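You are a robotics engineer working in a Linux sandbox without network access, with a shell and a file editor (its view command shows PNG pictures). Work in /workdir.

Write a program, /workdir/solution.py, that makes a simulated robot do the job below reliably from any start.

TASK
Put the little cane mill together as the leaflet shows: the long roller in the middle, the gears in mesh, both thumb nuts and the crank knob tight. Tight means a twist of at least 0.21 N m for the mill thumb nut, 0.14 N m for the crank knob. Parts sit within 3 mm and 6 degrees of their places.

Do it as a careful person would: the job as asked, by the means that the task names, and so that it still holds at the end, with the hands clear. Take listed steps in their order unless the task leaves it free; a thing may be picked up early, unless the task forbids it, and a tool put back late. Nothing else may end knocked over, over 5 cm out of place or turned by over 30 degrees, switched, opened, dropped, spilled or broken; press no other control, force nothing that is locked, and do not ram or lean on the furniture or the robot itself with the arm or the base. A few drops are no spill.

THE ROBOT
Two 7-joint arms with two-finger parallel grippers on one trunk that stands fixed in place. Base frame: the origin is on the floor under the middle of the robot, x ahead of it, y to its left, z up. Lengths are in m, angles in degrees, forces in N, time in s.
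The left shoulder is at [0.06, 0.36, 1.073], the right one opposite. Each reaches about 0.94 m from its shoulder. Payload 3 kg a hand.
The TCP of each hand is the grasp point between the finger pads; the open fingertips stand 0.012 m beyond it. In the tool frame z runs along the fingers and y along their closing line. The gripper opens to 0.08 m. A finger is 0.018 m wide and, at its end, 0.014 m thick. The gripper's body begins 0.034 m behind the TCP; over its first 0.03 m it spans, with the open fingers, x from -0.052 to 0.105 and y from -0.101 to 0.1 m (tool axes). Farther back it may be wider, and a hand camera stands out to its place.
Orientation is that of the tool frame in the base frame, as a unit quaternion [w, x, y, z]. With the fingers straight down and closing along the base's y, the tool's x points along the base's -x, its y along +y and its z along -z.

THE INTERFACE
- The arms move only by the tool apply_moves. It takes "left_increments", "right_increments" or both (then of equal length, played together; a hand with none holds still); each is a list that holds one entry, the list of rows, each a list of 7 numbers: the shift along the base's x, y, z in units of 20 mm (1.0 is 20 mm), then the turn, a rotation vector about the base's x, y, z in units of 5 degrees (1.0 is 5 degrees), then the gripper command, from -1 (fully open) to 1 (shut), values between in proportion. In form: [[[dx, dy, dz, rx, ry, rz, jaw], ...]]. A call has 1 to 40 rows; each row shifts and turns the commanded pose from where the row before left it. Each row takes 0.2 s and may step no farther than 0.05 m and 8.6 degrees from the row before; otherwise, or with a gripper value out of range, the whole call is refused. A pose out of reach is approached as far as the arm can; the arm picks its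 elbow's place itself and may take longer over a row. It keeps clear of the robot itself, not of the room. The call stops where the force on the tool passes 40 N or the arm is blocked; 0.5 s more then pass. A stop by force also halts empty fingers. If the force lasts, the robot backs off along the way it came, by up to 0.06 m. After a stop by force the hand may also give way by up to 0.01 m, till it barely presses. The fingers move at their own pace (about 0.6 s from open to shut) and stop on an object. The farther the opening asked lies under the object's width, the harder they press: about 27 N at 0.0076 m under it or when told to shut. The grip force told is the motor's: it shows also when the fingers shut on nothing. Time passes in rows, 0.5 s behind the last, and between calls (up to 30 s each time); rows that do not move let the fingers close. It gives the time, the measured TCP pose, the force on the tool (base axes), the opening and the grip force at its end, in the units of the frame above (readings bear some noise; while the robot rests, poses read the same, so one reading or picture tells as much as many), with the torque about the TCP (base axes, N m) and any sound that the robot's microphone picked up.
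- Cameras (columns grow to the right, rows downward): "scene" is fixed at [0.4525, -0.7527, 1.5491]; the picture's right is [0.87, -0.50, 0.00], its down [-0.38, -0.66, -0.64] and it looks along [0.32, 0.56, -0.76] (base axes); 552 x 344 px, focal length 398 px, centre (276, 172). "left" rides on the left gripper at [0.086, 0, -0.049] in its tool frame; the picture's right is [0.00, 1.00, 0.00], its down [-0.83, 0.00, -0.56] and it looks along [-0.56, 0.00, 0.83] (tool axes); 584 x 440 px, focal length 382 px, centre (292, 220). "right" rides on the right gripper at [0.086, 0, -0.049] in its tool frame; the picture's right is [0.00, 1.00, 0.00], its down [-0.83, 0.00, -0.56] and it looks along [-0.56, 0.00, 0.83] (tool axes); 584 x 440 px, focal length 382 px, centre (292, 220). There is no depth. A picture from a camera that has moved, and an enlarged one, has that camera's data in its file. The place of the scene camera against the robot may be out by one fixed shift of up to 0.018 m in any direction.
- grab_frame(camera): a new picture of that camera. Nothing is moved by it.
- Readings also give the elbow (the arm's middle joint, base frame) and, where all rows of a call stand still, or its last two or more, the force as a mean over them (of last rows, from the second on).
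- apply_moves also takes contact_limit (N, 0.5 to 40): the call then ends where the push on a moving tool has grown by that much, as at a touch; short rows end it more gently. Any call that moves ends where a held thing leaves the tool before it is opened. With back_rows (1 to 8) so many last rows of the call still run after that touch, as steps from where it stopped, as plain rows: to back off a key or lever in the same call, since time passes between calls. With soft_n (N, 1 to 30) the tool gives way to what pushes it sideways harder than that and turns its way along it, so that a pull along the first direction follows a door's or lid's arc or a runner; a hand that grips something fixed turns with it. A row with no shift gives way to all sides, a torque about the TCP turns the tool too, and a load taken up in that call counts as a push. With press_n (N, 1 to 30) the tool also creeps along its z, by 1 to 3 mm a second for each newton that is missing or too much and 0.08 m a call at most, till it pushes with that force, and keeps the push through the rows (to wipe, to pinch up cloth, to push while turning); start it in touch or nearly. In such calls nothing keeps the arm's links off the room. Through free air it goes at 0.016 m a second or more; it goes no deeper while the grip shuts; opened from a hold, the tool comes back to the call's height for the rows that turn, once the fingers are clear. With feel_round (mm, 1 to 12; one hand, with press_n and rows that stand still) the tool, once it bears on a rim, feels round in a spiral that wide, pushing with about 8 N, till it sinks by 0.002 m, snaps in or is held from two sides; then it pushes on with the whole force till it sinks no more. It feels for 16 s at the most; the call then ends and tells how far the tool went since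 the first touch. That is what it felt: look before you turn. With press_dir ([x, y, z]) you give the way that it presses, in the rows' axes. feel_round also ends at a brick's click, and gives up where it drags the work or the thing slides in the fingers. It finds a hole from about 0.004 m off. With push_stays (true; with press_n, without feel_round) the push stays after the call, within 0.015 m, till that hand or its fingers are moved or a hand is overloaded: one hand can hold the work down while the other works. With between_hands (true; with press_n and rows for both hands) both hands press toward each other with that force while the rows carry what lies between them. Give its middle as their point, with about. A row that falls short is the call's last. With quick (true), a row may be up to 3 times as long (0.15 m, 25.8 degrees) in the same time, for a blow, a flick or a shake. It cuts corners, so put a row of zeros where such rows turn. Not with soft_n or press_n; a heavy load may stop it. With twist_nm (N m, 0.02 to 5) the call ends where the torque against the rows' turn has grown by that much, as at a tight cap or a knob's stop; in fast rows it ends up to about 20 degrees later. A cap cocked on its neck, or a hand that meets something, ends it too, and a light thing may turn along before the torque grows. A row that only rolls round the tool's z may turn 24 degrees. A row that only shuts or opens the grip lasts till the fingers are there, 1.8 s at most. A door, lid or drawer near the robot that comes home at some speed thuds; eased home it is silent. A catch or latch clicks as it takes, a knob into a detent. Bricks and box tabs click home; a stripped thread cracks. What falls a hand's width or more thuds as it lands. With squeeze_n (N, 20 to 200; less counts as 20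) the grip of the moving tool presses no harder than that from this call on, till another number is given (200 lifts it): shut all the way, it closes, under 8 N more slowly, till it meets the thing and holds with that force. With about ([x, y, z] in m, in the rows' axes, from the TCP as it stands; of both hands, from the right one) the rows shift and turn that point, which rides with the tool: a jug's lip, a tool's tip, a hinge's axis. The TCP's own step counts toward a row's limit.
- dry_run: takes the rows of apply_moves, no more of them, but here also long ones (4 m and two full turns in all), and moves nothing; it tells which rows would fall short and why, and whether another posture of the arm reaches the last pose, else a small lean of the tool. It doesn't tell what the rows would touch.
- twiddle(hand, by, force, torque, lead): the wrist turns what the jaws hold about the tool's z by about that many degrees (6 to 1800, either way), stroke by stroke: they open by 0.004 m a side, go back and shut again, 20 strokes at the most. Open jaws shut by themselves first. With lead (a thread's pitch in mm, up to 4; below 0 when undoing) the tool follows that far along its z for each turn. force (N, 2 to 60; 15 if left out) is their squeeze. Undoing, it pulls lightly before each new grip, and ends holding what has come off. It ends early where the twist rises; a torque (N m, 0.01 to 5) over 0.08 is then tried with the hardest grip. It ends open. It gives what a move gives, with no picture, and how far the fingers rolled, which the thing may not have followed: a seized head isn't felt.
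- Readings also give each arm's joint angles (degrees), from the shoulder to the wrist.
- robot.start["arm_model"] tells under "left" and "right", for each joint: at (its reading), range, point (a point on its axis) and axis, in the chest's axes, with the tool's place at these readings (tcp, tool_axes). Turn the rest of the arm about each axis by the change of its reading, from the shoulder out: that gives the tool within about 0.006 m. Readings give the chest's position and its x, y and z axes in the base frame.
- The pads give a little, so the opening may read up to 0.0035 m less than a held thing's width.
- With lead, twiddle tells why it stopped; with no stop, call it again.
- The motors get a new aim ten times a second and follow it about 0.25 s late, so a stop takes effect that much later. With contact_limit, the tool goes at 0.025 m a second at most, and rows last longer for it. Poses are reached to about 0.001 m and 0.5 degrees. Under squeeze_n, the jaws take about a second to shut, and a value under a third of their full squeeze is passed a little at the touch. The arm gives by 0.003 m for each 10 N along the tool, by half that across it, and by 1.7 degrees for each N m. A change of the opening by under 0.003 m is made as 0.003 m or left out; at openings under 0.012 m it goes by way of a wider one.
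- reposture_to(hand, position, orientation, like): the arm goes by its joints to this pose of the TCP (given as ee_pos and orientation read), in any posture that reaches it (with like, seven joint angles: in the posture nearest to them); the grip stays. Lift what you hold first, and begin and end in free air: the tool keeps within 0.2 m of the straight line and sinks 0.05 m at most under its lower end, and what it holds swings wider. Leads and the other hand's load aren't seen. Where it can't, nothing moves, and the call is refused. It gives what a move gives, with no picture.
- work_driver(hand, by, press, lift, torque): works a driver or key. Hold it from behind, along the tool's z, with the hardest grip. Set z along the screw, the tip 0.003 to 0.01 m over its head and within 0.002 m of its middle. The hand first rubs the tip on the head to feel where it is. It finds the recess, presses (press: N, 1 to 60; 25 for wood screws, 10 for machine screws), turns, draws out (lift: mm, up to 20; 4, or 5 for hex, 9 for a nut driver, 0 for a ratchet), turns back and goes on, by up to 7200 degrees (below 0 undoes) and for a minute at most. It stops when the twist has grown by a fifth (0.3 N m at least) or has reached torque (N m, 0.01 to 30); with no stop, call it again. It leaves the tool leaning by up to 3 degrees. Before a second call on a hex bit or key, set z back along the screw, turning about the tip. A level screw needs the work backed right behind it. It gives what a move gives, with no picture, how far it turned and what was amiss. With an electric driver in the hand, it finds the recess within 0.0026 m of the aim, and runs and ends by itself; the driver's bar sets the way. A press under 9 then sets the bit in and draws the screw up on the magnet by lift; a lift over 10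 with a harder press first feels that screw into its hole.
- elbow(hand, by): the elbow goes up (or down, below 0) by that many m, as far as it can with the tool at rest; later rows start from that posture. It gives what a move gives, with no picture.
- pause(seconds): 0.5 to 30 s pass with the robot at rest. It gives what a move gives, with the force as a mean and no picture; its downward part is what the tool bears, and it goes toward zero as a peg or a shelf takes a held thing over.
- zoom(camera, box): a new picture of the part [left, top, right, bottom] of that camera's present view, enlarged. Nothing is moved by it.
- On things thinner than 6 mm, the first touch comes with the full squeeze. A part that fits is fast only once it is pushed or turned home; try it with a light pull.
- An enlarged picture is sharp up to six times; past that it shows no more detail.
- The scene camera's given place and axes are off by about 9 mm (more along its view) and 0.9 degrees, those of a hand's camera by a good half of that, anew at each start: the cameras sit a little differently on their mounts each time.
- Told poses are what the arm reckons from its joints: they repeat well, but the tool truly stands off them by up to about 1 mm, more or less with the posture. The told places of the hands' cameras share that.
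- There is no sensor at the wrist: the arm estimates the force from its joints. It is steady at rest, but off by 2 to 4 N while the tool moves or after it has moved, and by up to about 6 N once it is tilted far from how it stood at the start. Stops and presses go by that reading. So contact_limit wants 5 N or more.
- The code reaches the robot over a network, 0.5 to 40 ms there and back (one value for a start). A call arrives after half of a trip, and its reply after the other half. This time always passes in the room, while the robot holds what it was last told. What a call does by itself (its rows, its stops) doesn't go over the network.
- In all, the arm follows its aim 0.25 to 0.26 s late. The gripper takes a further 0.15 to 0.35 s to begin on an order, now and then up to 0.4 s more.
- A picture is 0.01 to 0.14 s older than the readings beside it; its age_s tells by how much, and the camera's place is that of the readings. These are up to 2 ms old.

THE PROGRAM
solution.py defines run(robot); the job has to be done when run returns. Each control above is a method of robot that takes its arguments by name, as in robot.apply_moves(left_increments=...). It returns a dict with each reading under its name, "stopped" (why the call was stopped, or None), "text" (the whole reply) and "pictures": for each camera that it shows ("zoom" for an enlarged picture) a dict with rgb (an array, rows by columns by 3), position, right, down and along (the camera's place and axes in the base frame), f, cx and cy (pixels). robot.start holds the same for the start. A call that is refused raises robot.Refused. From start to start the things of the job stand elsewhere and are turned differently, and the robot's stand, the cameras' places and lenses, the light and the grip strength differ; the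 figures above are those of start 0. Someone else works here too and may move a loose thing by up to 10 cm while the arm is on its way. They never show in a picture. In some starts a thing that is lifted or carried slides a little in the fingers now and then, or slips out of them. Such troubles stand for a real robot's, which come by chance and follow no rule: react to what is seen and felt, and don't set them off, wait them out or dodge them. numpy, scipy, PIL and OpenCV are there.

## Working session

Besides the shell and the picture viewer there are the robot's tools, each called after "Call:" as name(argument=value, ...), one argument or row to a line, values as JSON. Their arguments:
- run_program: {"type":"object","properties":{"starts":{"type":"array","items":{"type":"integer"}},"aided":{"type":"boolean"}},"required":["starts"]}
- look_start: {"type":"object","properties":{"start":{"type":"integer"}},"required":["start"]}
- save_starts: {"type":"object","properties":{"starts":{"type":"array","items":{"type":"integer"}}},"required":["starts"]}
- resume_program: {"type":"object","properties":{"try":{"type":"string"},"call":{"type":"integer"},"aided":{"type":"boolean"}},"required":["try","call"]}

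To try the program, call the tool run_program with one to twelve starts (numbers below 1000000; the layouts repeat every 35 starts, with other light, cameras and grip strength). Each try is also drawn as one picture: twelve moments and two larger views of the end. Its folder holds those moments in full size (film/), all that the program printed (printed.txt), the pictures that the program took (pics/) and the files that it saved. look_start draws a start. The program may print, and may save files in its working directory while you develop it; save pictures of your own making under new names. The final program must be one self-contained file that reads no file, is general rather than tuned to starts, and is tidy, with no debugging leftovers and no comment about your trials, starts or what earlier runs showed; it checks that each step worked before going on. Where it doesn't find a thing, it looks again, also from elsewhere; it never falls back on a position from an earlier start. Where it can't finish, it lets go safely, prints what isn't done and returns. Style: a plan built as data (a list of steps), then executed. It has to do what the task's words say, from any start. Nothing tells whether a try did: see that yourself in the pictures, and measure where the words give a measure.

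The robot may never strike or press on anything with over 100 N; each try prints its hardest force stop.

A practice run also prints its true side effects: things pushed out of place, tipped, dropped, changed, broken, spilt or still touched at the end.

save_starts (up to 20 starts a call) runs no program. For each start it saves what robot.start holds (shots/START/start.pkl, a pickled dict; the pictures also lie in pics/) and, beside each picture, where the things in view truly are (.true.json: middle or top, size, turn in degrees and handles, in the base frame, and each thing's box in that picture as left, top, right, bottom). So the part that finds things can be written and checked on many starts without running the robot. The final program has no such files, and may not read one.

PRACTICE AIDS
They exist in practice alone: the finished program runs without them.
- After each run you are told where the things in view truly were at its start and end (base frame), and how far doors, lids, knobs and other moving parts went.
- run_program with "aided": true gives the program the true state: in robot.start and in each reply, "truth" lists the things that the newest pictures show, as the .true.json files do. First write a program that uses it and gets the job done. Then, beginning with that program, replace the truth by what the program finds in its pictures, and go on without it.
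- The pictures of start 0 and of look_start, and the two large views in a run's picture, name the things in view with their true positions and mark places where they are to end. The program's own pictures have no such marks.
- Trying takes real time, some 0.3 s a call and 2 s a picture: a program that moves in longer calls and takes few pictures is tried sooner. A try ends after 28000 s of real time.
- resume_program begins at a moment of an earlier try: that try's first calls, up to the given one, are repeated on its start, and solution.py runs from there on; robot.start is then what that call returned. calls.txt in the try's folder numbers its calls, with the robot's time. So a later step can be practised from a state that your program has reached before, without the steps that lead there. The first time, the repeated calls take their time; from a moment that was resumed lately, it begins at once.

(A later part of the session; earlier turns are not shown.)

```bash
cd /workdir && cat src/e_bench.py src/f_tow.py
```

```text
# ---------------------------------------------------------------- the bench

TABLE, TRAY, TABLE_EDGE = 0.73, 0.734, 0.55
LEVELS = {BASE: TABLE, PLATE: TRAY + 0.008, SHORT_ROLLER: TRAY + 0.002, LONG_ROLLER: TRAY + 0.002}
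STOCK = {'left': {GEAR: 3, BUSH: 6, SHORT_ROLLER: 2, LONG_ROLLER: 1},
         'right': {PLATE: 1, NUT: 2, KNOB: 1, SPACER: 2, CRANK: 1}}
ROLLERS = (SHORT_ROLLER, LONG_ROLLER)
CELL, GRID = 0.004, (300, 500)


def cells(points):
    """The cells of the table's grid in which the points lie."""
    return tuple(np.clip(((points[:, :2] + [0, 1]) / CELL).astype(int), 0, np.array(GRID) - 1).T)


class Relief:
    """How high things stand on the table, each widened by a margin."""

    def __init__(self, points, margin):
        heights = np.full(GRID, TRAY + 0.02, np.float32)
        np.maximum.at(heights, cells(points), points[:, 2])
        size = 2 * round(margin / CELL) + 1
        self.heights = cv2.dilate(heights, cv2.getStructuringElement(cv2.MORPH_ELLIPSE, (size, size))) + margin

    def lift(self, points):
        """How far these points have to rise to pass over everything."""
        return float((self.heights[cells(points)] - points[:, 2]).max())


class Bench:
    """The two hands and what they know of the table: trays, loose parts and the mill so far."""

    def __init__(self, robot):
        self.robot = robot
        self.hands = {name: Hand(robot, name) for name in ('left', 'right')}
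        self.trays = {}
        self.loose = []
        self.base = None
        self.fitted = []

    @property
    def mill(self):
        if self.base is None:
            return []
        return [Thing(BASE, self.base)] + [Thing(part.shape, self.base @ part.pose) for part in self.fitted]

    def obstacles(self, but=None):
        return np.vstack([[0, 0, 0], *[thing.hull for thing in self.mill + self.loose if thing is not but]])

    def other(self, hand):
        return self.hands['right' if hand.name == 'left' else 'left']

    def travel(self, hand, goal, margin=0.014):
        """Takes the hand up, over all that is in the way, and down to the goal."""
        if apart(self.other(hand).pose, goal) < 0.45:
            self.park(self.other(hand))
        relief, bulk = Relief(self.obstacles(), margin), hand.bulk
        start, end = hand.aim.copy(), goal.copy()
        lifts = [pose[2, 3] + relief.lift(apply(pose, bulk)) for pose in [start, *hand.stations(start, end, 0.01, 4)]]
        if max(lifts) < min(start[2, 3], end[2, 3]):
            return hand.home_in(goal)
        start[2, 3] = end[2, 3] = max(*lifts, start[2, 3], end[2, 3])
        hand.home_in(start, end, goal)

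    def approach(self, hand, goal):
        """A short way to a pose close over the work: across, then straight down."""
        above = goal.copy()
        above[2, 3] = max(goal[2, 3], hand.aim[2, 3])
        hand.home_in(above, goal, pace=0.02)

    def park(self, hand):
        spot = frame((0.48, 0.46 * hand.side, 1.05), tool_axes(0))
        if apart(hand.pose, spot) > 0.02:
            above = hand.aim.copy()
            above[2, 3] = max(above[2, 3], 1.0)
            hand.move(above, spot)

    def view_of(self, hand, point, distance, yaw=0.0, tilt=-8.0):
        """Brings the camera to face the point, with the hand tilted as far as its reach asks."""
        poses = [hand.facing(np.array(point), yaw, t, distance) for t in np.arange(tilt, 40, 6)]
        self.travel(hand, next((pose for pose in poses if hand.strain(pose) < 0.7), poses[-1]))
        return hand.look()

    def note_tray(self, hand, view):
        """Keeps the outline of the blue tray on this hand's side."""
        mask = cv2.morphologyEx(has_hue(view.rgb, BLUE, 0.3).astype(np.uint8), cv2.MORPH_OPEN, np.ones((13, 13)))
        contours = cv2.findContours(mask, cv2.RETR_EXTERNAL, cv2.CHAIN_APPROX_SIMPLE)[0]
        if contours:
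            outline = view.on_level(max(contours, key=cv2.contourArea)[:, 0] + 0.5, TRAY + 0.008)[:, :2]
            if not view.shows(np.insert(outline, 2, TRAY + 0.008, 1)).all():
                outline = np.vstack([outline, self.trays.get(hand.name, outline)])
            self.trays[hand.name] = cv2.convexHull(outline.astype(np.float32))[:, 0]

    def recognise(self, hand, view, shapes, closely):
        """The upright parts of these shapes in the view; closely, each is confirmed in an enlarged picture."""
        found = []
        for shape in shapes:
            slack, span = (4, 4, 4, 0, 0, 10), (2, 2, 0, 0, 0, shape.period / 2 if shape.round_top else 0)
            for thing, _ in candidates(view, shape, LEVELS.get(shape, TRAY)):
                thing, share = settle(view, thing, slack, span)
                if share < 0.8 * shape.convincing or any(overlap(thing, other) for other in self.mill):
                    continue
                if closely and view.shows(thing.hull).mean() > 0.95:
                    thing, share = settle(hand.look(thing.hull), thing, slack, span)
                    if share > shape.convincing:
                        found.append((share, thing))
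                elif not closely:
                    found.append((share, thing))
        kept = []
        for _, thing in sorted(found, key=lambda pair: -pair[0]):
            if not any(overlap(thing, other) for other in kept):
                kept.append(thing)
        return kept

    def take_stock(self, hand, view, shapes):
        """Brings the list of loose parts up to date with what this view shows."""
        found = self.recognise(hand, view, shapes, closely=True)
        self.loose = found + [old for old in self.loose if not any(overlap(old, new) for new in found)
                              and not (old.shape in shapes and view.clearly_shows(old.hull))]

    def known(self, shape):
        return [thing for thing in self.loose if thing.shape is shape]

    def lacking(self, hand):
        """The shapes of which this hand's tray should hold more than have been seen."""
        shapes = [shape for shape, count in STOCK[hand.name].items()
                  if len(self.known(shape)) + sum(part.shape is shape for part in self.fitted) < count]
        return list({*shapes, *ROLLERS}) if set(shapes) & set(ROLLERS) else shapes

    def tray_view(self, hand, ahead=0.0, aside=0.0, distance=0.38):
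        middle = np.array(cv2.minAreaRect(self.trays[hand.name])[0]) + (ahead, aside)
        view = self.view_of(hand, (*middle, TRAY), distance)
        self.note_tray(hand, view)
        return view

    def find_tray(self, hand):
        """Finds the hand's tray, and roughly what is on it."""
        for aside in (0.27, 0.45):
            if hand.name not in self.trays:
                self.note_tray(hand, self.view_of(hand, (0.75, aside * hand.side, TRAY), 0.42))
        if hand.name not in self.trays:
            raise Trouble(f'there is no tray on the {hand.name}')
        seen = self.recognise(hand, self.tray_view(hand, 0.02), list(STOCK[hand.name]), closely=False)
        self.loose += [t for t in seen if cv2.pointPolygonTest(self.trays[hand.name], t.pose[:2, 3], False) > 0]

    def survey(self, hand):
        """Finds all the parts on the hand's tray."""
        shapes = list(STOCK[hand.name])
        stations = ((0.02, 0, 0.38), (0.09, 0, 0.34), (0.03, 0.08, 0.33), (0.03, -0.08, 0.33))
        for station in stations:
            self.take_stock(hand, self.tray_view(hand, *station), shapes)
            shapes = self.lacking(hand)
            if not shapes:
                return

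    def calibrate(self, hand):
        """Finds how the camera sits on the hand, from several views of the flat parts."""
        marks = [t for t in self.loose if t.shape in STOCK[hand.name] and t.shape in (GEAR, BUSH, NUT, PLATE)]
        if len(marks) < 2:
            raise Trouble(f'too few parts on the {hand.name} tray')
        middle = np.mean([thing.top.mean(0) for thing in marks], 0)
        rolls = [frame(middle + 0.125 * UP, tool_axes(yaw)) for yaw in (0, 85, -85)]
        swings = [hand.facing(middle, 0, tilt, distance) for tilt, distance in ((-8, 0.33), (20, 0.2), (-28, 0.2))]
        views = []
        for pose in rolls + swings:
            self.travel(hand, pose)
            views.append(hand.look())
            hand.mount, moved, error = adjust_mount(views, marks, len(rolls))
            for thing, better in zip(marks, moved):
                thing.pose = better.pose
        if error > 0.6:
            raise Trouble(f"the {hand.name} camera's views do not agree")

    def find_base(self, hand):
        """Searches between the trays for the base, with what has been built on it."""
        gap = np.mean([outline[:, 1].mean() for outline in self.trays.values()])
        around = (0.78, gap) if self.base is None else self.base[:2, 3]
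        for ahead, aside in ((0, 0), (0.06, -0.1), (0.06, 0.1), (-0.1, 0)):
            view = self.view_of(hand, (around[0] + ahead, around[1] + aside, TABLE + 0.03), 0.36)
            if self.spot_base(view):
                return
        raise Trouble('the base is not to be seen')

    def spot_base(self, view):
        before, best = self.base, (BASE.convincing, None)
        for thing, _ in candidates(view, BASE, TABLE):
            self.base = thing.pose
            best = max(best, (self.refit(view, (3, 3, 0, 0, 0, 2)), self.base), key=lambda pair: pair[0])
        self.base = before if best[1] is None else best[1]
        self.loose = [thing for thing in self.loose if not any(overlap(thing, part) for part in self.mill)]
        return best[1] is not None

    def refit(self, view, span, others=(), spot=(0, 0, 30)):
        """Fits the whole mill to the view, so that it is truest at that spot of it (mm).

        Returns the share of its edges that were found.
        """
        pivot = self.base @ frame(np.array(spot) * MM)
        motion, share = fit(view, self.mill, pivot, (4, 4, 3, 0.6, 0.6, 2), span, others)
        self.base = upright(motion @ pivot) @ frame(-np.array(spot) * MM)
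        return share
# ---------------------------------------------------------------- drawing the base within reach

SWERVE = 4.6  # how far the base turns (rad) for each m that a stud is pulled sideways
FOOTPRINT = np.vstack([oblong(120, 55, 0, 12), oblong(16, 72, 0, 12)])[:, :2]


def towed(places, end, directions, step):
    """Base places (rows of x, y, yaw in rad) after the stud at that end is pulled one step."""
    def along(yaws):
        return end * STUD * MM * np.stack([np.cos(yaws), np.sin(yaws)], -1)

    sideways = end * np.sin(directions - places[:, 2])
    yaws = places[:, 2] + SWERVE * step * sideways
    studs = places[:, :2] + along(places[:, 2]) + step * np.stack([np.cos(directions), np.sin(directions)], -1)
    return np.column_stack([studs - along(yaws), yaws])


class Towing:
    """Plans pulls on the studs that bring the base where both hands work on it with ease."""

    def __init__(self, bench):
        self.bench = bench
        taken = np.zeros(GRID, np.uint8)
        for outline in bench.trays.values():
            cv2.fillConvexPoly(taken, np.column_stack(cells(outline)[::-1]).astype(np.int32), 1)
        for thing in bench.loose:
            taken[cells(thing.hull)] = 1
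        taken[:int((TABLE_EDGE - 0.012) / CELL)] = 1
        self.free = (cv2.distanceTransform(1 - taken, cv2.DIST_L2, 5) - cv2.distanceTransform(taken, cv2.DIST_L2, 5)) * CELL

    @staticmethod
    def spots(places, points):
        """Where these points of the base lie, for each place."""
        cos, sin = np.cos(places[:, 2:]), np.sin(places[:, 2:])
        return places[:, None, :2] + np.stack([cos * points[:, 0] - sin * points[:, 1],
                                               sin * points[:, 0] + cos * points[:, 1]], -1)

    def room(self, places):
        spots = self.spots(places, FOOTPRINT)
        return self.free[cells(spots.reshape(-1, 2))].reshape(len(places), -1).min(1)

    def shortfall(self, places):
        """By how much the studs and the holes lie beyond easy reach."""
        def beyond(hand, offset, reach):
            spots = self.spots(places, np.array([[-offset, 0], [offset, 0]]) * MM)
            return np.linalg.norm(spots - self.bench.hands[hand].shoulder[:2], axis=2).max(1) - reach

        return np.maximum(beyond('right', STUD, 0.782), beyond('left', PITCH, 0.782))

    def first_pull(self):
        """The stud's end and the way to pull it, or None if pulling gains nothing."""
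        base = self.bench.base
        places = np.array([[*base[:2, 3], np.radians(yaw_of(base))]])
        if self.shortfall(places)[0] < 0.004:
            return None
        least_room = min(0.012, self.room(places)[0] - 0.001)
        best, choice = self.shortfall(places)[0] - 0.004, None
        costs, firsts = np.zeros(1), None
        for _ in range(3):
            reached = []
            for end in (-1, 1):
                source = np.repeat(np.arange(len(places)), 24)
                directions = np.tile(np.radians(np.arange(0, 360, 15)), len(places))
                now = places[source]
                studs = self.spots(now, np.array([[end * STUD * MM, 0]]))[:, 0]
                reach = np.min([np.linalg.norm(studs - hand.shoulder[:2], axis=1) for hand in self.bench.hands.values()], 0)
                alive = reach < 0.87
                fees = costs[source] + 0.003 + 0.2 * np.maximum(reach - 0.795, 0)
                rates = 0.03 + 0.1 * np.maximum(-end * np.cos(directions - now[:, 2]), 0)
                for length in np.arange(0.01, 0.205, 0.01):
                    now, source, directions, fees, rates = (v[alive] for v in (now, source, directions, fees, rates))
                    now = towed(towed(now, end, directions, 0.005), end, directions, 0.005)
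                    alive = self.room(now) >= least_room if len(now) else np.zeros(0, bool)
                    pulls = firsts[source] if firsts is not None else np.column_stack(
                        [np.full(len(now), end), length * np.cos(directions), length * np.sin(directions)])
                    reached.append(np.column_stack([now, fees + rates * length, pulls])[alive])
            reached = np.vstack(reached)
            if not len(reached):
                break
            totals = np.maximum(self.shortfall(reached[:, :3]), -0.008) + reached[:, 3] \
                + 0.5 * np.maximum(0.012 - self.room(reached[:, :3]), 0)
            reached, totals = reached[totals.argsort()], np.sort(totals)
            if totals[0] < best:
                best, choice = totals[0], (int(reached[0, 4]), np.array([*reached[0, 5:], 0]))
            distinct = np.sort(np.unique(np.round(reached[:, :3] / (0.02, 0.02, 0.2)), axis=0, return_index=True)[1])[:120]
            places, costs, firsts = reached[distinct, :3], reached[distinct, 3], reached[distinct, 4:]
        return choice


def pull_stud(bench, end, shift):
    """Takes a stud by its smooth part and slides the base along the table."""
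    def stud():
        return apply(bench.base, np.array([end * STUD, 0, 112]) * MM)

    def askew(axes):
        """How much of the pull the pads would have to carry by friction alone."""
        return abs(unit(shift) @ axes[:, 0])

    def cost(option):
        hand, axes = option
        poses = [frame(stud() + share * shift, axes) for share in (0, 1)]
        tight = max(0.02 - clearance(pose, 0.04, loose) for pose in poses)
        strain = max(hand.strain(pose) for pose in poses)
        return max(0.3 * strain, 20 * (strain - 0.9)) + 200 * max(tight, 0) + 2 * askew(axes) ** 2 + 3 * (1 + axes[2, 2])

    loose = np.vstack([thing.hull for thing in bench.loose])
    hand, axes = min(((hand, tool_axes(yaw, tilt)) for hand in bench.hands.values() if not hand.held
                      for yaw in range(-120, 121, 10) for tilt in (0, 12, 24)), key=cost)
    if askew(axes) > 0.6:
        shift = unit(shift) * min(np.linalg.norm(shift), 0.04)
    hand.jaws(0.045)
    bench.travel(hand, frame(stud() + 0.07 * UP, axes))
    before = stud()
    if bench.refit(hand.look(), (5, 5, 0, 0, 0, 3)) < BASE.convincing or np.linalg.norm(stud() - before) > 0.012:
        return
    hand.move(frame(stud() + 0.05 * UP, axes))
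    if not hand.go(frame(stud(), axes), pace=0.005, contact_limit=10):
        hand.jaws(0)
        if hand.width > 0.005:
            hand.go(shifted(hand.aim, shift * (1 + 0.003 / np.linalg.norm(shift))), pace=0.004)
    hand.let_go(0.035)
    hand.rise(0.06)


def draw_base_near(bench):
    for _ in range(9):
        bench.find_base(bench.hands['right'])
        pull = Towing(bench).first_pull()
        if pull is None:
            return
        pull_stud(bench, *pull)
    raise Trouble('the base could not be drawn within reach')
```

```bash
cd /workdir && cat src/g_handling.py src/h_steps.py src/p_plan.py z_dev.py
```

```text
# ---------------------------------------------------------------- taking and placing

@dataclass
class Grip:
    """How a part is held: its width there, how high over its foot the fingertips end (mm),
    the hand's yaws and tilts to choose from, and how far along the part the hand sits (mm)."""
    width: float
    tips: float
    yaws: tuple = (0,)
    tilts: tuple = (0, 10, 20, 30)
    along: float = 0

    def poses(self):
        """The tool's poses in the part's frame."""
        for yaw, tilt in itertools.product(self.yaws, self.tilts):
            height = self.tips + 12 * np.cos(np.radians(tilt)) + 9 * abs(np.sin(np.radians(tilt)))
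            yield frame(np.array([self.along, 0, height]) * MM, tool_axes(yaw, tilt))


GRIPS = {
    BUSH: Grip(26, 11.5), SHORT_ROLLER: Grip(9.8, 107, tilts=(0, 12, 18, 24, 30)),
    LONG_ROLLER: Grip(9.8, 110, tilts=(0, 12, 18, 24, 30)), SPACER: Grip(20, 80),
    PLATE: Grip(40, 2.5, tilts=(0,), along=32), NUT: Grip(30, 3, tilts=(0,)),
    GEAR: Grip(47.3, 4, yaws=(15, 45, 75), tilts=(0, 10)), CRANK: Grip(24, 3, tilts=(0, 10, 20)),
    KNOB: Grip(28, 7, tilts=(0,))}
GAP = 0.006  # between each open finger and the part


class Moved(Trouble):
    """The part is not where it was seen."""


def turns(pose, period):
    """The poses in which a part with this period looks the same."""
    return [pose @ flat(0, 0, 0, yaw) for yaw in np.arange(0, 360, period or 15)]


def awkwardness(hand, tool, width, obstacles):
    """How little the hand would like to come down to this pose: 0 is easy, from 10 on it can't be done."""
    strain = max(hand.strain(tool), hand.strain(shifted(tool, 0.1 * UP)) - 0.1)
    if strain > 0.95:
        return 20 + strain
    room = min(clearance(shifted(tool, height * UP), width, obstacles) for height in (0, 0.025, 0.06))
    twist = abs(hand.swing_and_yaw(tool)[1] - hand.middle_yaw(tool) - 45 * hand.side)
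    return strain ** 2 + twist / 300 + 3 * max(0.0, 1 - room / 0.008) ** 2 + (10 if room < 0.0005 else 0)


def nearby(points, pose, radius=0.17):
    return points[np.linalg.norm(points[:, :2] - pose[:2, 3], axis=1) < radius]


def choose_grip(bench, hand, thing, seats):
    """The part's pose as turned for the grip, the tool's pose on it, the seat, and how awkward that is."""
    grip = GRIPS[thing.shape]
    width = grip.width * MM + 2 * GAP
    here, there = (nearby(bench.obstacles(but=thing), pose) for pose in (thing.pose, seats[0]))
    options = []
    for tool in grip.poses():
        take = min(((awkwardness(hand, pose @ tool, width, here), pose) for pose in turns(thing.pose, thing.shape.period)), key=first)
        put = min(((awkwardness(hand, seat @ tool, width - GAP, there), seat) for seat in seats), key=first)
        options.append((take[0] + put[0] + 6 * (1 + tool[2, 2]), take[1], tool, put[1]))
    return min(options, key=first)


def first(row):
    return row[0]


def take(bench, hand, thing, tool):
    """Picks the part up with the tool at this pose in the part's frame."""
    shape, grip = thing.shape, GRIPS[thing.shape]
    hand.jaws(grip.width * MM + 2 * GAP)
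    hover = shifted(thing.pose @ tool, 0.04 * UP)
    bench.travel(hand, shifted(hover, max(0.0, thing.hull[:, 2].max() + 0.02 - hover[2, 3]) * UP))
    seen, share = settle(hand.look(thing.hull), thing, (3, 3, 1.5, 0, 0, 4), (5, 5, 0, 0, 0, 6 if shape.period else 0),
                         [other for other in bench.loose if other is not thing])
    if share < shape.convincing:
        raise Moved(f'the {shape.name} is no longer where it was')
    thing.pose = seen.pose
    goal = thing.pose @ tool
    hand.home_in(shifted(goal, 0.022 * UP))
    if hand.go(goal, pace=0.005, contact_limit=9):
        hand.rise(0.04)
        raise Moved(f'the fingers met something beside the {shape.name}')
    hand.jaws(0)
    if not -0.0045 < hand.width - grip.width * MM < 0.0015:
        hand.let_go(grip.width * MM + 2 * GAP)
        hand.rise(0.05)
        raise Moved(f'the fingers did not close on the {shape.name}')
    hand.held = Thing(shape, inverse(hand.pose) @ thing.pose)
    bench.loose.remove(thing)
    hand.rise(0.03, pace=0.008)


def gauge(hand):
    """Measures how the part sits in the fingers."""
    load = hand.load
    sideways = unit(np.cross(hand.pose[:3, 1], load.pose[:3, 2]))
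    pivot = frame(hand.position, np.column_stack([sideways, np.cross(load.pose[:3, 2], sideways), load.pose[:3, 2]]))
    view = hand.look(load.hull)
    for span in ((1.5, 1, 1.5, 0, 2, 0), (6, 1, 6, 0, 12, 0)):
        motion, share = fit(view, [load], pivot, (2, 1, 2, 0.5, 2, 2), span)
        if share > load.shape.convincing:
            hand.held = Thing(load.shape, inverse(hand.pose) @ motion @ load.pose)
            return
    raise Trouble(f'the {load.shape.name} does not sit well in the fingers')


def lookout(bench, hand, seat, entry, mark):
    """A pose near the seat from which the camera sees the mark, and more of the mill, past the load."""
    tool = seat @ inverse(hand.held.pose)
    back = unit(((tool @ hand.lens)[:3, 3] - seat[:3, 3]) * [1, 1, 0])
    offsets = [up * UP + away * back + aside * np.cross(UP, back) for up in np.arange(0.015, 0.14, 0.015)
               for away in np.arange(0, 0.15, 0.02) for aside in (0, -0.025, 0.025, -0.05, 0.05)]
    relief, bulk, mill = Relief(bench.obstacles(), 0.008), hand.bulk, bench.mill
    edges = np.vstack([thing.top for thing in mill])[::4]
    edges = edges[hand.camera_at(shifted(tool, (entry + 0.08) * UP)).unhidden(edges, mill)]
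    in_hand = [Thing(t.shape, inverse(hand.pose) @ t.pose) for t in (hand.load, *hand.blockers)]
    best = (1.0, shifted(tool, (entry + 0.05) * UP))
    for offset in sorted(offsets, key=np.linalg.norm):
        pose, cost = shifted(tool, entry * UP + offset), np.linalg.norm(offset)
        camera = hand.camera_at(pose)
        if cost > best[0] or not camera.shows(mark, 25).all() or hand.strain(pose) > 0.95:
            continue
        in_the_way = [Thing(t.shape, pose @ t.pose) for t in in_hand]
        cost += 0.4 * max(0.0, 0.55 - (camera.shows(edges) & camera.unhidden(edges, in_the_way)).mean())
        if cost < best[0] and camera.unhidden(mark, in_the_way + mill).mean() > 0.75 and relief.lift(apply(pose, bulk)) < 0:
            best = (cost, pose)
    return best[1]


def lower(hand, seat, entry, until=-0.005):
    """Lowers the load from just over the entry till it bears. Returns how much it stays short of its seat."""
    goal = seat @ inverse(hand.held.pose)
    for limit in (9, 13, 18):
        poses = [hand.aim]
        for height, pace in ((entry - 0.004, 0.002), (0.004, 0.004), (-0.005, 0.0015)):
            height = max(height, until)
            if goal[2, 3] + height < poses[-1][2, 3] - 1e-4:
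                poses += hand.stations(poses[-1], frame((*hand.aim[:2, 3], goal[2, 3] + height), hand.aim[:3, :3]), pace, 8)
        hand.play(poses[1:], contact_limit=limit)
        short = hand.position[2] - goal[2, 3]
        if not max(until, 0) + 0.004 < short < entry - 0.004:
            break
    return short


# ---------------------------------------------------------------- the kinds of step

@dataclass
class Fit:
    """One part goes to its seat, x along the row and level over the table (mm).

    entry is the height over the seat at which it first meets the mill, mark the radius and the level
    of what it meets there, and yaws the turns at which it may sit.
    """
    hand: str
    shape: Shape
    x: float
    level: float
    entry: float
    mark: tuple
    yaws: tuple = tuple(range(0, 360, 15))

    @property
    def name(self):
        return f'{self.shape.name} at {self.x:+} mm, {self.level} mm up'

    def seat(self, bench, yaw):
        return bench.base @ flat(self.x * MM, 0, self.level * MM, yaw)

    def fetch(self, bench, hand):
        """Takes a part of this shape. Returns the yaw at which it is to be seated."""
        seats = [self.seat(bench, yaw) for yaw in self.yaws]
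        options = [(*choose_grip(bench, hand, thing, seats), thing) for thing in bench.known(self.shape)]
        if not options:
            raise Moved(f'no {self.shape.name} is to be seen')
        _, pose, tool, seat, thing = min(options, key=first)
        thing.pose = pose
        take(bench, hand, thing, tool)
        return yaw_of(inverse(bench.base) @ seat)

    def sight(self, bench, hand, yaw):
        """Measures the part in the fingers and the mill from one place. Returns the seat."""
        mark = apply(bench.base, ring(self.mark[0], self.mark[1] + 0.5, self.x)[:, :3])
        bench.travel(hand, lookout(bench, hand, self.seat(bench, yaw), self.entry * MM, mark))
        gauge(hand)
        if bench.refit(hand.look(), (4, 4, 3, 0, 0, 1), [hand.load], (self.x, 0, self.mark[1])) < 0.5:
            raise Trouble('the mill is not where it was')
        return self.seat(bench, yaw)

    def insert(self, bench, hand, seat, yaw):
        if lower(hand, seat, self.entry * MM) > 0.004:
            raise Trouble(f'the {self.shape.name} does not go in')

    def release(self, bench, hand, seat):
        hand.let_go(hand.width + 1.5 * GAP)

    def __call__(self, bench):
        hand = bench.hands[self.hand]
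        yaw = self.fetch(bench, hand)
        seat = self.sight(bench, hand, yaw)
        bench.approach(hand, shifted(seat @ inverse(hand.held.pose), (self.entry + 6) * MM * UP))
        self.insert(bench, hand, seat, yaw)
        self.release(bench, hand, seat)
        hand.rise(0.045, pace=0.015)
        thing = Thing(self.shape, self.seat(bench, yaw))
        seen, share = settle(hand.look(thing.hull), thing, (2, 2, 2, 1, 1, 3), (2, 2, 3, 0, 0, 0), bench.mill)
        bench.fitted.append(Thing(self.shape, inverse(bench.base) @ thing.pose))


@dataclass
class FitOnSquare(Fit):
    """The part goes onto a roller's square as that stands, and is turned with it to its yaw at turn_at mm over the seat."""
    turn_at: float = 6

    def roller(self, bench):
        return next(part for part in bench.fitted if part.shape in ROLLERS and abs(part.pose[0, 3] - self.x * MM) < 0.01)

    def sight(self, bench, hand, yaw):
        seat, part = super().sight(bench, hand, yaw), self.roller(bench)
        roller = Thing(part.shape, bench.base @ part.pose)
        others = [hand.load] + [thing for thing in bench.mill if thing.shape not in ROLLERS]
        view = hand.look(roller.hull[roller.hull[:, 2] > seat[2, 3] - 0.005])
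        seen, share = settle(view, roller, (0.7, 0.7, 0.7, 0, 0, 15), (1, 1, 0, 0, 0, 45), others, grain=0.3)
        if share < 0.4:
            raise Trouble("the roller's square is not to be seen")
        part.pose = flat(*part.pose[:3, 3], yaw_of(inverse(bench.base) @ seen.pose))
        return flat(*seen.pose[:2, 3], seat[2, 3], yaw_of(seat) + wrap(yaw_of(seen.pose) - yaw_of(seat), 90))

    def insert(self, bench, hand, seat, yaw):
        if lower(hand, seat, self.entry * MM, self.turn_at * MM) > self.turn_at * MM + 0.003:
            raise Trouble(f'the {self.shape.name} does not go onto the square')
        wanted = flat(*seat[:3, 3], yaw_of(self.seat(bench, yaw)))
        hand.go(wanted @ inverse(seat) @ hand.aim, spin=3)
        self.roller(bench).pose = flat(*self.roller(bench).pose[:3, 3], yaw)
        super().insert(bench, hand, wanted, yaw)


@dataclass
class ScrewOn(Fit):
    """The part slides on to thread mm over its seat, is screwed down with that pitch, and is tightened (N m)."""
    thread: float = 8
    pitch: float = 1.25
    twist: float = 0.21

    def insert(self, bench, hand, seat, yaw):
        if lower(hand, shifted(seat, self.thread * MM * UP), (self.entry - self.thread) * MM) > 0.003:
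            raise Trouble(f'the {self.shape.name} does not go onto the thread')

    def stroke_range(self, bench, hand, spot):
        """The widest run of yaws, from the highest, through which the hand turns freely there."""
        width, obstacles = GRIPS[self.shape].width * MM + 2 * GAP, nearby(bench.obstacles(), frame(spot))
        middle = hand.middle_yaw(frame(spot, FINGERS_DOWN))
        yaws = middle + np.arange(145, -146, -5)
        free = [clearance(frame(spot, tool_axes(yaw)), width, obstacles[obstacles[:, 2] > spot[2] - 0.008]) > 0.003 for yaw in yaws]
        runs = [[yaw for yaw, _ in run] for is_free, run in itertools.groupby(zip(yaws, free), key=lambda pair: pair[1]) if is_free]
        run = max(runs, key=len)
        return run[0], run[-1]

    def release(self, bench, hand, seat):
        grip = GRIPS[self.shape]
        over = (grip.tips + 12) * MM
        axis = hand.load.pose[:3, 3]
        floor = axis[2] - self.thread * MM + over
        opening = grip.width * MM + 0.007
        spot = np.array([*axis[:2], axis[2] + over])
        for stroke in range(30):
            high, low = self.stroke_range(bench, hand, np.array([*spot[:2], max(spot[2] - 0.001, floor)]))
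            hand.let_go(opening)
            hand.roll_to(high)
            hand.home_in(frame(spot, tool_axes(high)))
            hand.jaws(0)
            spot[2] = max(spot[2] - (high - low) / 360 * self.pitch * MM, floor)
            t0 = hand.torque[2]
            stopped = hand.roll_to(low, twist_nm=0.25)
            log('   stroke %.0f..%.0f'%(high, low), pt(hand.pose), np.round(hand.force,1), 'T %.2f %.2f'%(t0, hand.torque[2]))
            if stopped and spot[2] < floor + 0.002:
                break
        for k in range(2):
            hand.let_go(opening)
            hand.roll_to(high)
            hand.home_in(frame(spot, tool_axes(high)))
            hand.jaws(0)
            T = [hand.torque[2]]
            for step in range(1, 9):
                hand.go(frame(spot, tool_axes(high - 3 * step))); T.append(hand.torque[2])
            log('   tighten', np.round(T, 2), pt(hand.pose))
        hand.let_go(opening)
# ---------------------------------------------------------------- the plan

@dataclass
class Chore:
    """A step that is one action on the whole bench."""
    name: str
    action: object

    def __call__(self, bench):
        self.action(bench)


def get_to_know(name):
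    def action(bench):
        hand = bench.hands[name]
        bench.find_tray(hand)
        bench.calibrate(hand)
        bench.survey(hand)
    return action


OFFSET_YAWS, SQUARE_YAWS = tuple(range(15, 360, 30)), (0, 90, 180, 270)
PLAN = [
    Chore('look over the left tray', get_to_know('left')),
    Chore('look over the right tray', get_to_know('right')),
    Chore('draw the base within reach', draw_base_near),
    *[Fit('left', BUSH, x, 20, 10, (10.3, 30)) for x in HOLES],
    *[Fit('left', SHORT_ROLLER, x, 23, 15, (10, 38), OFFSET_YAWS) for x in (-PITCH, PITCH)],
    Fit('left', LONG_ROLLER, 0, 23, 15, (10, 38), SQUARE_YAWS),
    *[Fit('right', SPACER, x, 18, 120, (3, 138)) for x in (-STUD, STUD)],
    Fit('right', PLATE, 0, 110, 61, (3, 171), (0, 180)),
    *[Fit('left', BUSH, x, 110, 36, (5, 143)) for x in (-PITCH, PITCH)],
    Fit('left', BUSH, 0, 110, 61, (3, 171)),
    *[ScrewOn('right', NUT, x, 120, 18, (3, 138), thread=8, pitch=1.25, twist=0.21) for x in (-STUD, STUD)],
    *[FitOnSquare('left', GEAR, x, 128, 18, (5, 146), OFFSET_YAWS) for x in (-PITCH, PITCH)],
    FitOnSquare('left', GEAR, 0, 128, 43, (5, 158), SQUARE_YAWS, turn_at=18),
    FitOnSquare('right', CRANK, 0, 142, 29, (5, 158), SQUARE_YAWS, turn_at=4),
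    ScrewOn('right', KNOB, 0, 157, 14, (3, 171), thread=6, pitch=1.0, twist=0.14),
]


# ======== dev tail
import time as _time, pickle as _pickle, traceback as _tb
_LOG=open('log.txt','w'); _N=[0,0,0.0]; _T0=_time.time()
def log(*a):
    print('%4d %6.1f'%(_N[0],_N[2]),*a,file=_LOG,flush=True)
def ps(p): return '[%.1f %.1f %.1f y%.1f l%.1f]'%(*(p[:3,3]*1e3),yaw_of(p),lean_of(p))
def pt(p): return '[%.1f %.1f %.1f y%.0f t%.0f]'%(*(p[:3,3]*1e3),yaw_of(p[:3,:3]@FINGERS_DOWN),180-lean_of(p))
class Spy:
    def __init__(s,r): s._r=r; s.start=r.start; s.Refused=r.Refused
    def __getattr__(s,n):
        f=getattr(s._r,n)
        def g(**k):
            r=f(**k); _N[0]+=1; _N[2]=r.get('t',_N[2]) or _N[2]
            if 'truth' in r: s.truth=r['truth']
            if r.get('stopped') or n not in('apply_moves','zoom','grab_frame'): log('   !',n,{a:b for a,b in k.items() if 'incr' not in a},(r.get('stopped') or '')[:75], '' if n=='apply_moves' else r['text'].split('\n')[0][:300])
            snd=[l for l in r['text'].split('\n') if any(w in l.lower() for w in('sound','thud','click','heard'))]
            if snd: log('   ~',snd)
            return r
        return g
def overlay(v,things,others=(),txt=''):
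    im=v.rgb.copy()
    if things:
      for u in v.project(v.visible(things,others)[:,:3]): cv2.circle(im,(int(u[0]*16-8),int(u[1]*16-8)),10,(255,0,255),-1,cv2.LINE_AA,4)
    cv2.putText(im,txt,(3,16),0,.55,(255,255,0),2); _N[1]+=1
    cv2.imwrite('o%04d_%d.jpg'%(_N[0],_N[1]),im[...,::-1],[1,85])
_fit=fit; QUIET=('recognise','adjust_mount','spot_base')
def fit(view,things,pivot,slack,span=(0,)*6,others=(),grain=.6):
    m,share=_fit(view,things,pivot,slack,span,others,grain)
    st=[f.name for f in _tb.extract_stack()]
    if not any(q in st for q in QUIET):
        d=inverse(pivot)@m@pivot; who=[n for n in st if n not in('fit','settle')][-1]
        txt='%s %s %.2f'%(who,things[0].shape.name,share)
        log('   fit',txt,'d',np.round(d[:3,3]*1e3,1),np.round(Rotation.from_matrix(d[:3,:3]).as_rotvec(degrees=True),1),ps(m@things[0].pose))
        overlay(view,[Thing(t.shape,m@t.pose) for t in things],others,txt)
    return m,share
_adj=adjust_mount
def adjust_mount(v,t,k):
    m,mv,e=_adj(v,t,k); log('   mount',np.round(m[:3,3]*1e3,1),np.round(Rotation.from_matrix(m[:3,:3]).as_rotvec(degrees=True),2),'err %.2f z %.1f'%(e,np.mean([x.pose[2,3]-LEVELS.get(x.shape,TRAY) for x in mv])*1e3)); return m,mv,e
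_fp=Towing.first_pull
def _first_pull(s):
    r=_fp(s); b=s.bench.base; p=np.array([[*b[:2,3],np.radians(yaw_of(b))]])
    log('   tow',ps(b),'short %.1f room %.1f'%(s.shortfall(p)[0]*1e3,s.room(p)[0]*1e3),r and (r[0],np.round(r[1]*1e3))); return r
Towing.first_pull=_first_pull
_SH={s.name:s for s in globals().copy().values() if isinstance(s,Shape)}
def _th(t): return t and (t.shape.name,t.pose)
def _ht(t): return t and Thing(_SH[t[0]],t[1])
def save_state(b,i):
    d=dict(i=i,n=_N[0],trays=b.trays,loose=[_th(t) for t in b.loose],fitted=[_th(t) for t in b.fitted],base=b.base,
           hands={n:dict(aim=h.aim,pose=h.pose,opening=h.opening,mount=h.mount,width=h.width) for n,h in b.hands.items()})
    _pickle.dump(d,open('s%02d.pkl'%i,'wb'))
def dev_bench(robot,RESUME):
    spy=Spy(robot)
    if not RESUME:
        _pickle.dump(robot.start,open('start.pkl','wb')); return Bench(spy),0
    import glob
    folder=glob.glob('/workdir/runs/%s_*'%RESUME[0])[0]
    spy.start=_pickle.load(open(folder+'/start.pkl','rb')); _pickle.dump(spy.start,open('start.pkl','wb'))
    d=_pickle.load(open(folder+'/s%02d.pkl'%RESUME[1],'rb')); b=Bench(spy); _N[0]=d['n']
    b.trays,b.base=d['trays'],d['base']; b.loose=[_ht(t) for t in d['loose']]; b.fitted=[_ht(t) for t in d['fitted']]
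    for n,h in d['hands'].items(): b.hands[n].__dict__.update(h)
    return b,d['i']
_lower=lower
def lower(hand,seat,entry,*a,**k):
    g=seat@inverse(hand.held.pose); f0=hand.force.copy(); r=_lower(hand,seat,entry,*a,**k)
    log('   lower short %.1f'%(r*1e3),'dxy',np.round((hand.position-g[:3,3])[:2]*1e3,1),'dF',np.round(hand.force-f0,1),pt(hand.pose)); return r
_jaws=Hand.jaws
def _j(s,o):
    _jaws(s,o)
    if o==0 and not s.opening_log_off: log('   grip w %.1f'%(s.width*1e3),'F %.0f'%s.reply[s.name+'_finger_force'],pt(s.pose))
Hand.jaws=_j
Hand.opening_log_off=property(lambda s:any(f.name in('release','screw_down','tighten') for f in _tb.extract_stack()))
def dev_run(robot,RESUME=None,until=99,then=None):
    b,i0=dev_bench(robot,RESUME)
    try:
        for i,step in list(enumerate(PLAN))[i0:until]:
            save_state(b,i); log('STEP',i,step.name,'real %.0f'%(_time.time()-_T0))
            step(b)
            if i<2: log('   lacking',[s.name for s in b.lacking(b.hands[['left','right'][i]])])
        save_state(b,max(i0,min(until,len(PLAN)))); log('END real %.0f'%(_time.time()-_T0))
        if then: then(b)
    except Exception:
        log(_tb.format_exc()[-700:])
        for n in ('left','right','scene'): robot.grab_frame(camera=n)
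```

```bash
cd /workdir; cat dbg.py mont.py; ls; ls runs
```

```text
import glob,pickle,time
exec(''.join(open(f).read() for f in sorted(glob.glob('/workdir/src/[a-y]_*.py'))))
np.set_printoptions(precision=2,suppress=True,linewidth=150)
def mount(fix): return frame(fix[:3],Rotation.from_rotvec(fix[3:6]).as_matrix())
def ld(run,n):
    p=pickle.load(open(glob.glob(f'/workdir/runs/{run}*')[0]+f'/{n}.pkl','rb'))
    return View(p,mount(np.load('/workdir/fix'+p['hand'][0].upper()+'.npy')))
def over(v,things,others=(),sc=1,txt=None):
    im=cv2.resize(v.rgb,None,fx=sc,fy=sc,interpolation=cv2.INTER_CUBIC)
    if things:
      for u in v.project(v.visible(things,others)[:,:3])*sc: cv2.circle(im,(int(u[0]*16-8),int(u[1]*16-8)),12,(255,0,255),-1,cv2.LINE_AA,4)
    if txt: cv2.putText(im,txt,(3,16),0,.55,(255,255,0),2)
    return im
def sheet(ims,n=3,sc=1,out='/workdir/tmp/m.png'):
    H=max(i.shape[0] for i in ims);W=max(i.shape[1] for i in ims)
    o=np.zeros((H*((len(ims)+n-1)//n),W*n,3),np.uint8)
    for k,i in enumerate(ims):o[k//n*H:k//n*H+i.shape[0],k%n*W:k%n*W+i.shape[1]]=i
    if sc!=1:o=cv2.resize(o,None,fx=sc,fy=sc,interpolation=cv2.INTER_AREA)
    cv2.imwrite(out,o[...,::-1])
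def ps(p): return '[%.1f %.1f %.1f y%.1f l%.1f]'%(*(p[:3,3]*1e3),yaw_of(p),lean_of(p))
import json
from PIL import Image
def pic(path,mount=np.eye(4)):
    j=json.load(open(path.replace('.png','.json')));j['rgb']=np.array(Image.open(path).convert('RGB'));return j
def groups(v,t,G,others=(),win=None):
    """per edge group: n, share, median signed offset in mm (outward from projected axis)"""
    k=v.scale(t.hull)*MM
    for name,E in G:
        e=carried(t.pose,E);e=e[v.shows(e[:,:3])];e=e[v.unhidden(e[:,:3],[t,*others])]
        if len(e)<3: continue
        px,n,off,st=v.crossings(e,win or 1.2*k);o,w=pick_crossings(off,st,np.zeros(len(e)),.7*k)
        c=v.project(apply(t.pose,E[:,:3].mean(0)*[1,1,1] if np.ptp(E[:,2])<1e-6 else np.c_[0*E[:,:2],E[:,2]].mean(0)))
        sg=np.sign(((px-c)*n).sum(1));o=o*sg/k;ok=w>.2
        print('   %-14s n%3d found %.2f  off %s'%(name,len(e),ok.mean(),np.percentile(o[ok],[15,50,85]).round(2) if ok.any() else ''))
import sys
from PIL import Image
def mont(fs,out,n=2,scale=1):
    ims=[Image.open(f).convert('RGB') for f in fs]
    W=max(m.size[0] for m in ims);H=max(m.size[1] for m in ims)
    o=Image.new('RGB',(W*n,H*((len(ims)+n-1)//n)))
    for i,m in enumerate(ims): o.paste(m,((i%n)*W,(i//n)*H))
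    if scale!=1:o=o.resize((int(o.size[0]*scale),int(o.size[1]*scale)),Image.LANCZOS)
    o.save(out)
if __name__=='__main__': mont(sys.argv[3:],'/workdir/tmp/m.png',int(sys.argv[1]),float(sys.argv[2]))
L.sh
cal1.py
cal2.py
dbg.py
e1.py
e2.py
extra.py
fixL.npy
fixR.npy
go.sh
lib0.py
mk.sh
mont.py
pics
prof.py
runs
shots
solution.py
src
start0
t.py
t1.py
t2.py
tmp
vis0.py
warp.py
z_dev.py
002_start1
004_start6
005_start0
006_start0
007_start0
008_start0
009_start0
010_start11
010_start14
010_start17
010_start2
010_start4
010_start6
011_start0
011_start14
012_start14
013_start14
014_start14
015_start14
016_start14
017_start14
018_start14
019_start14
```

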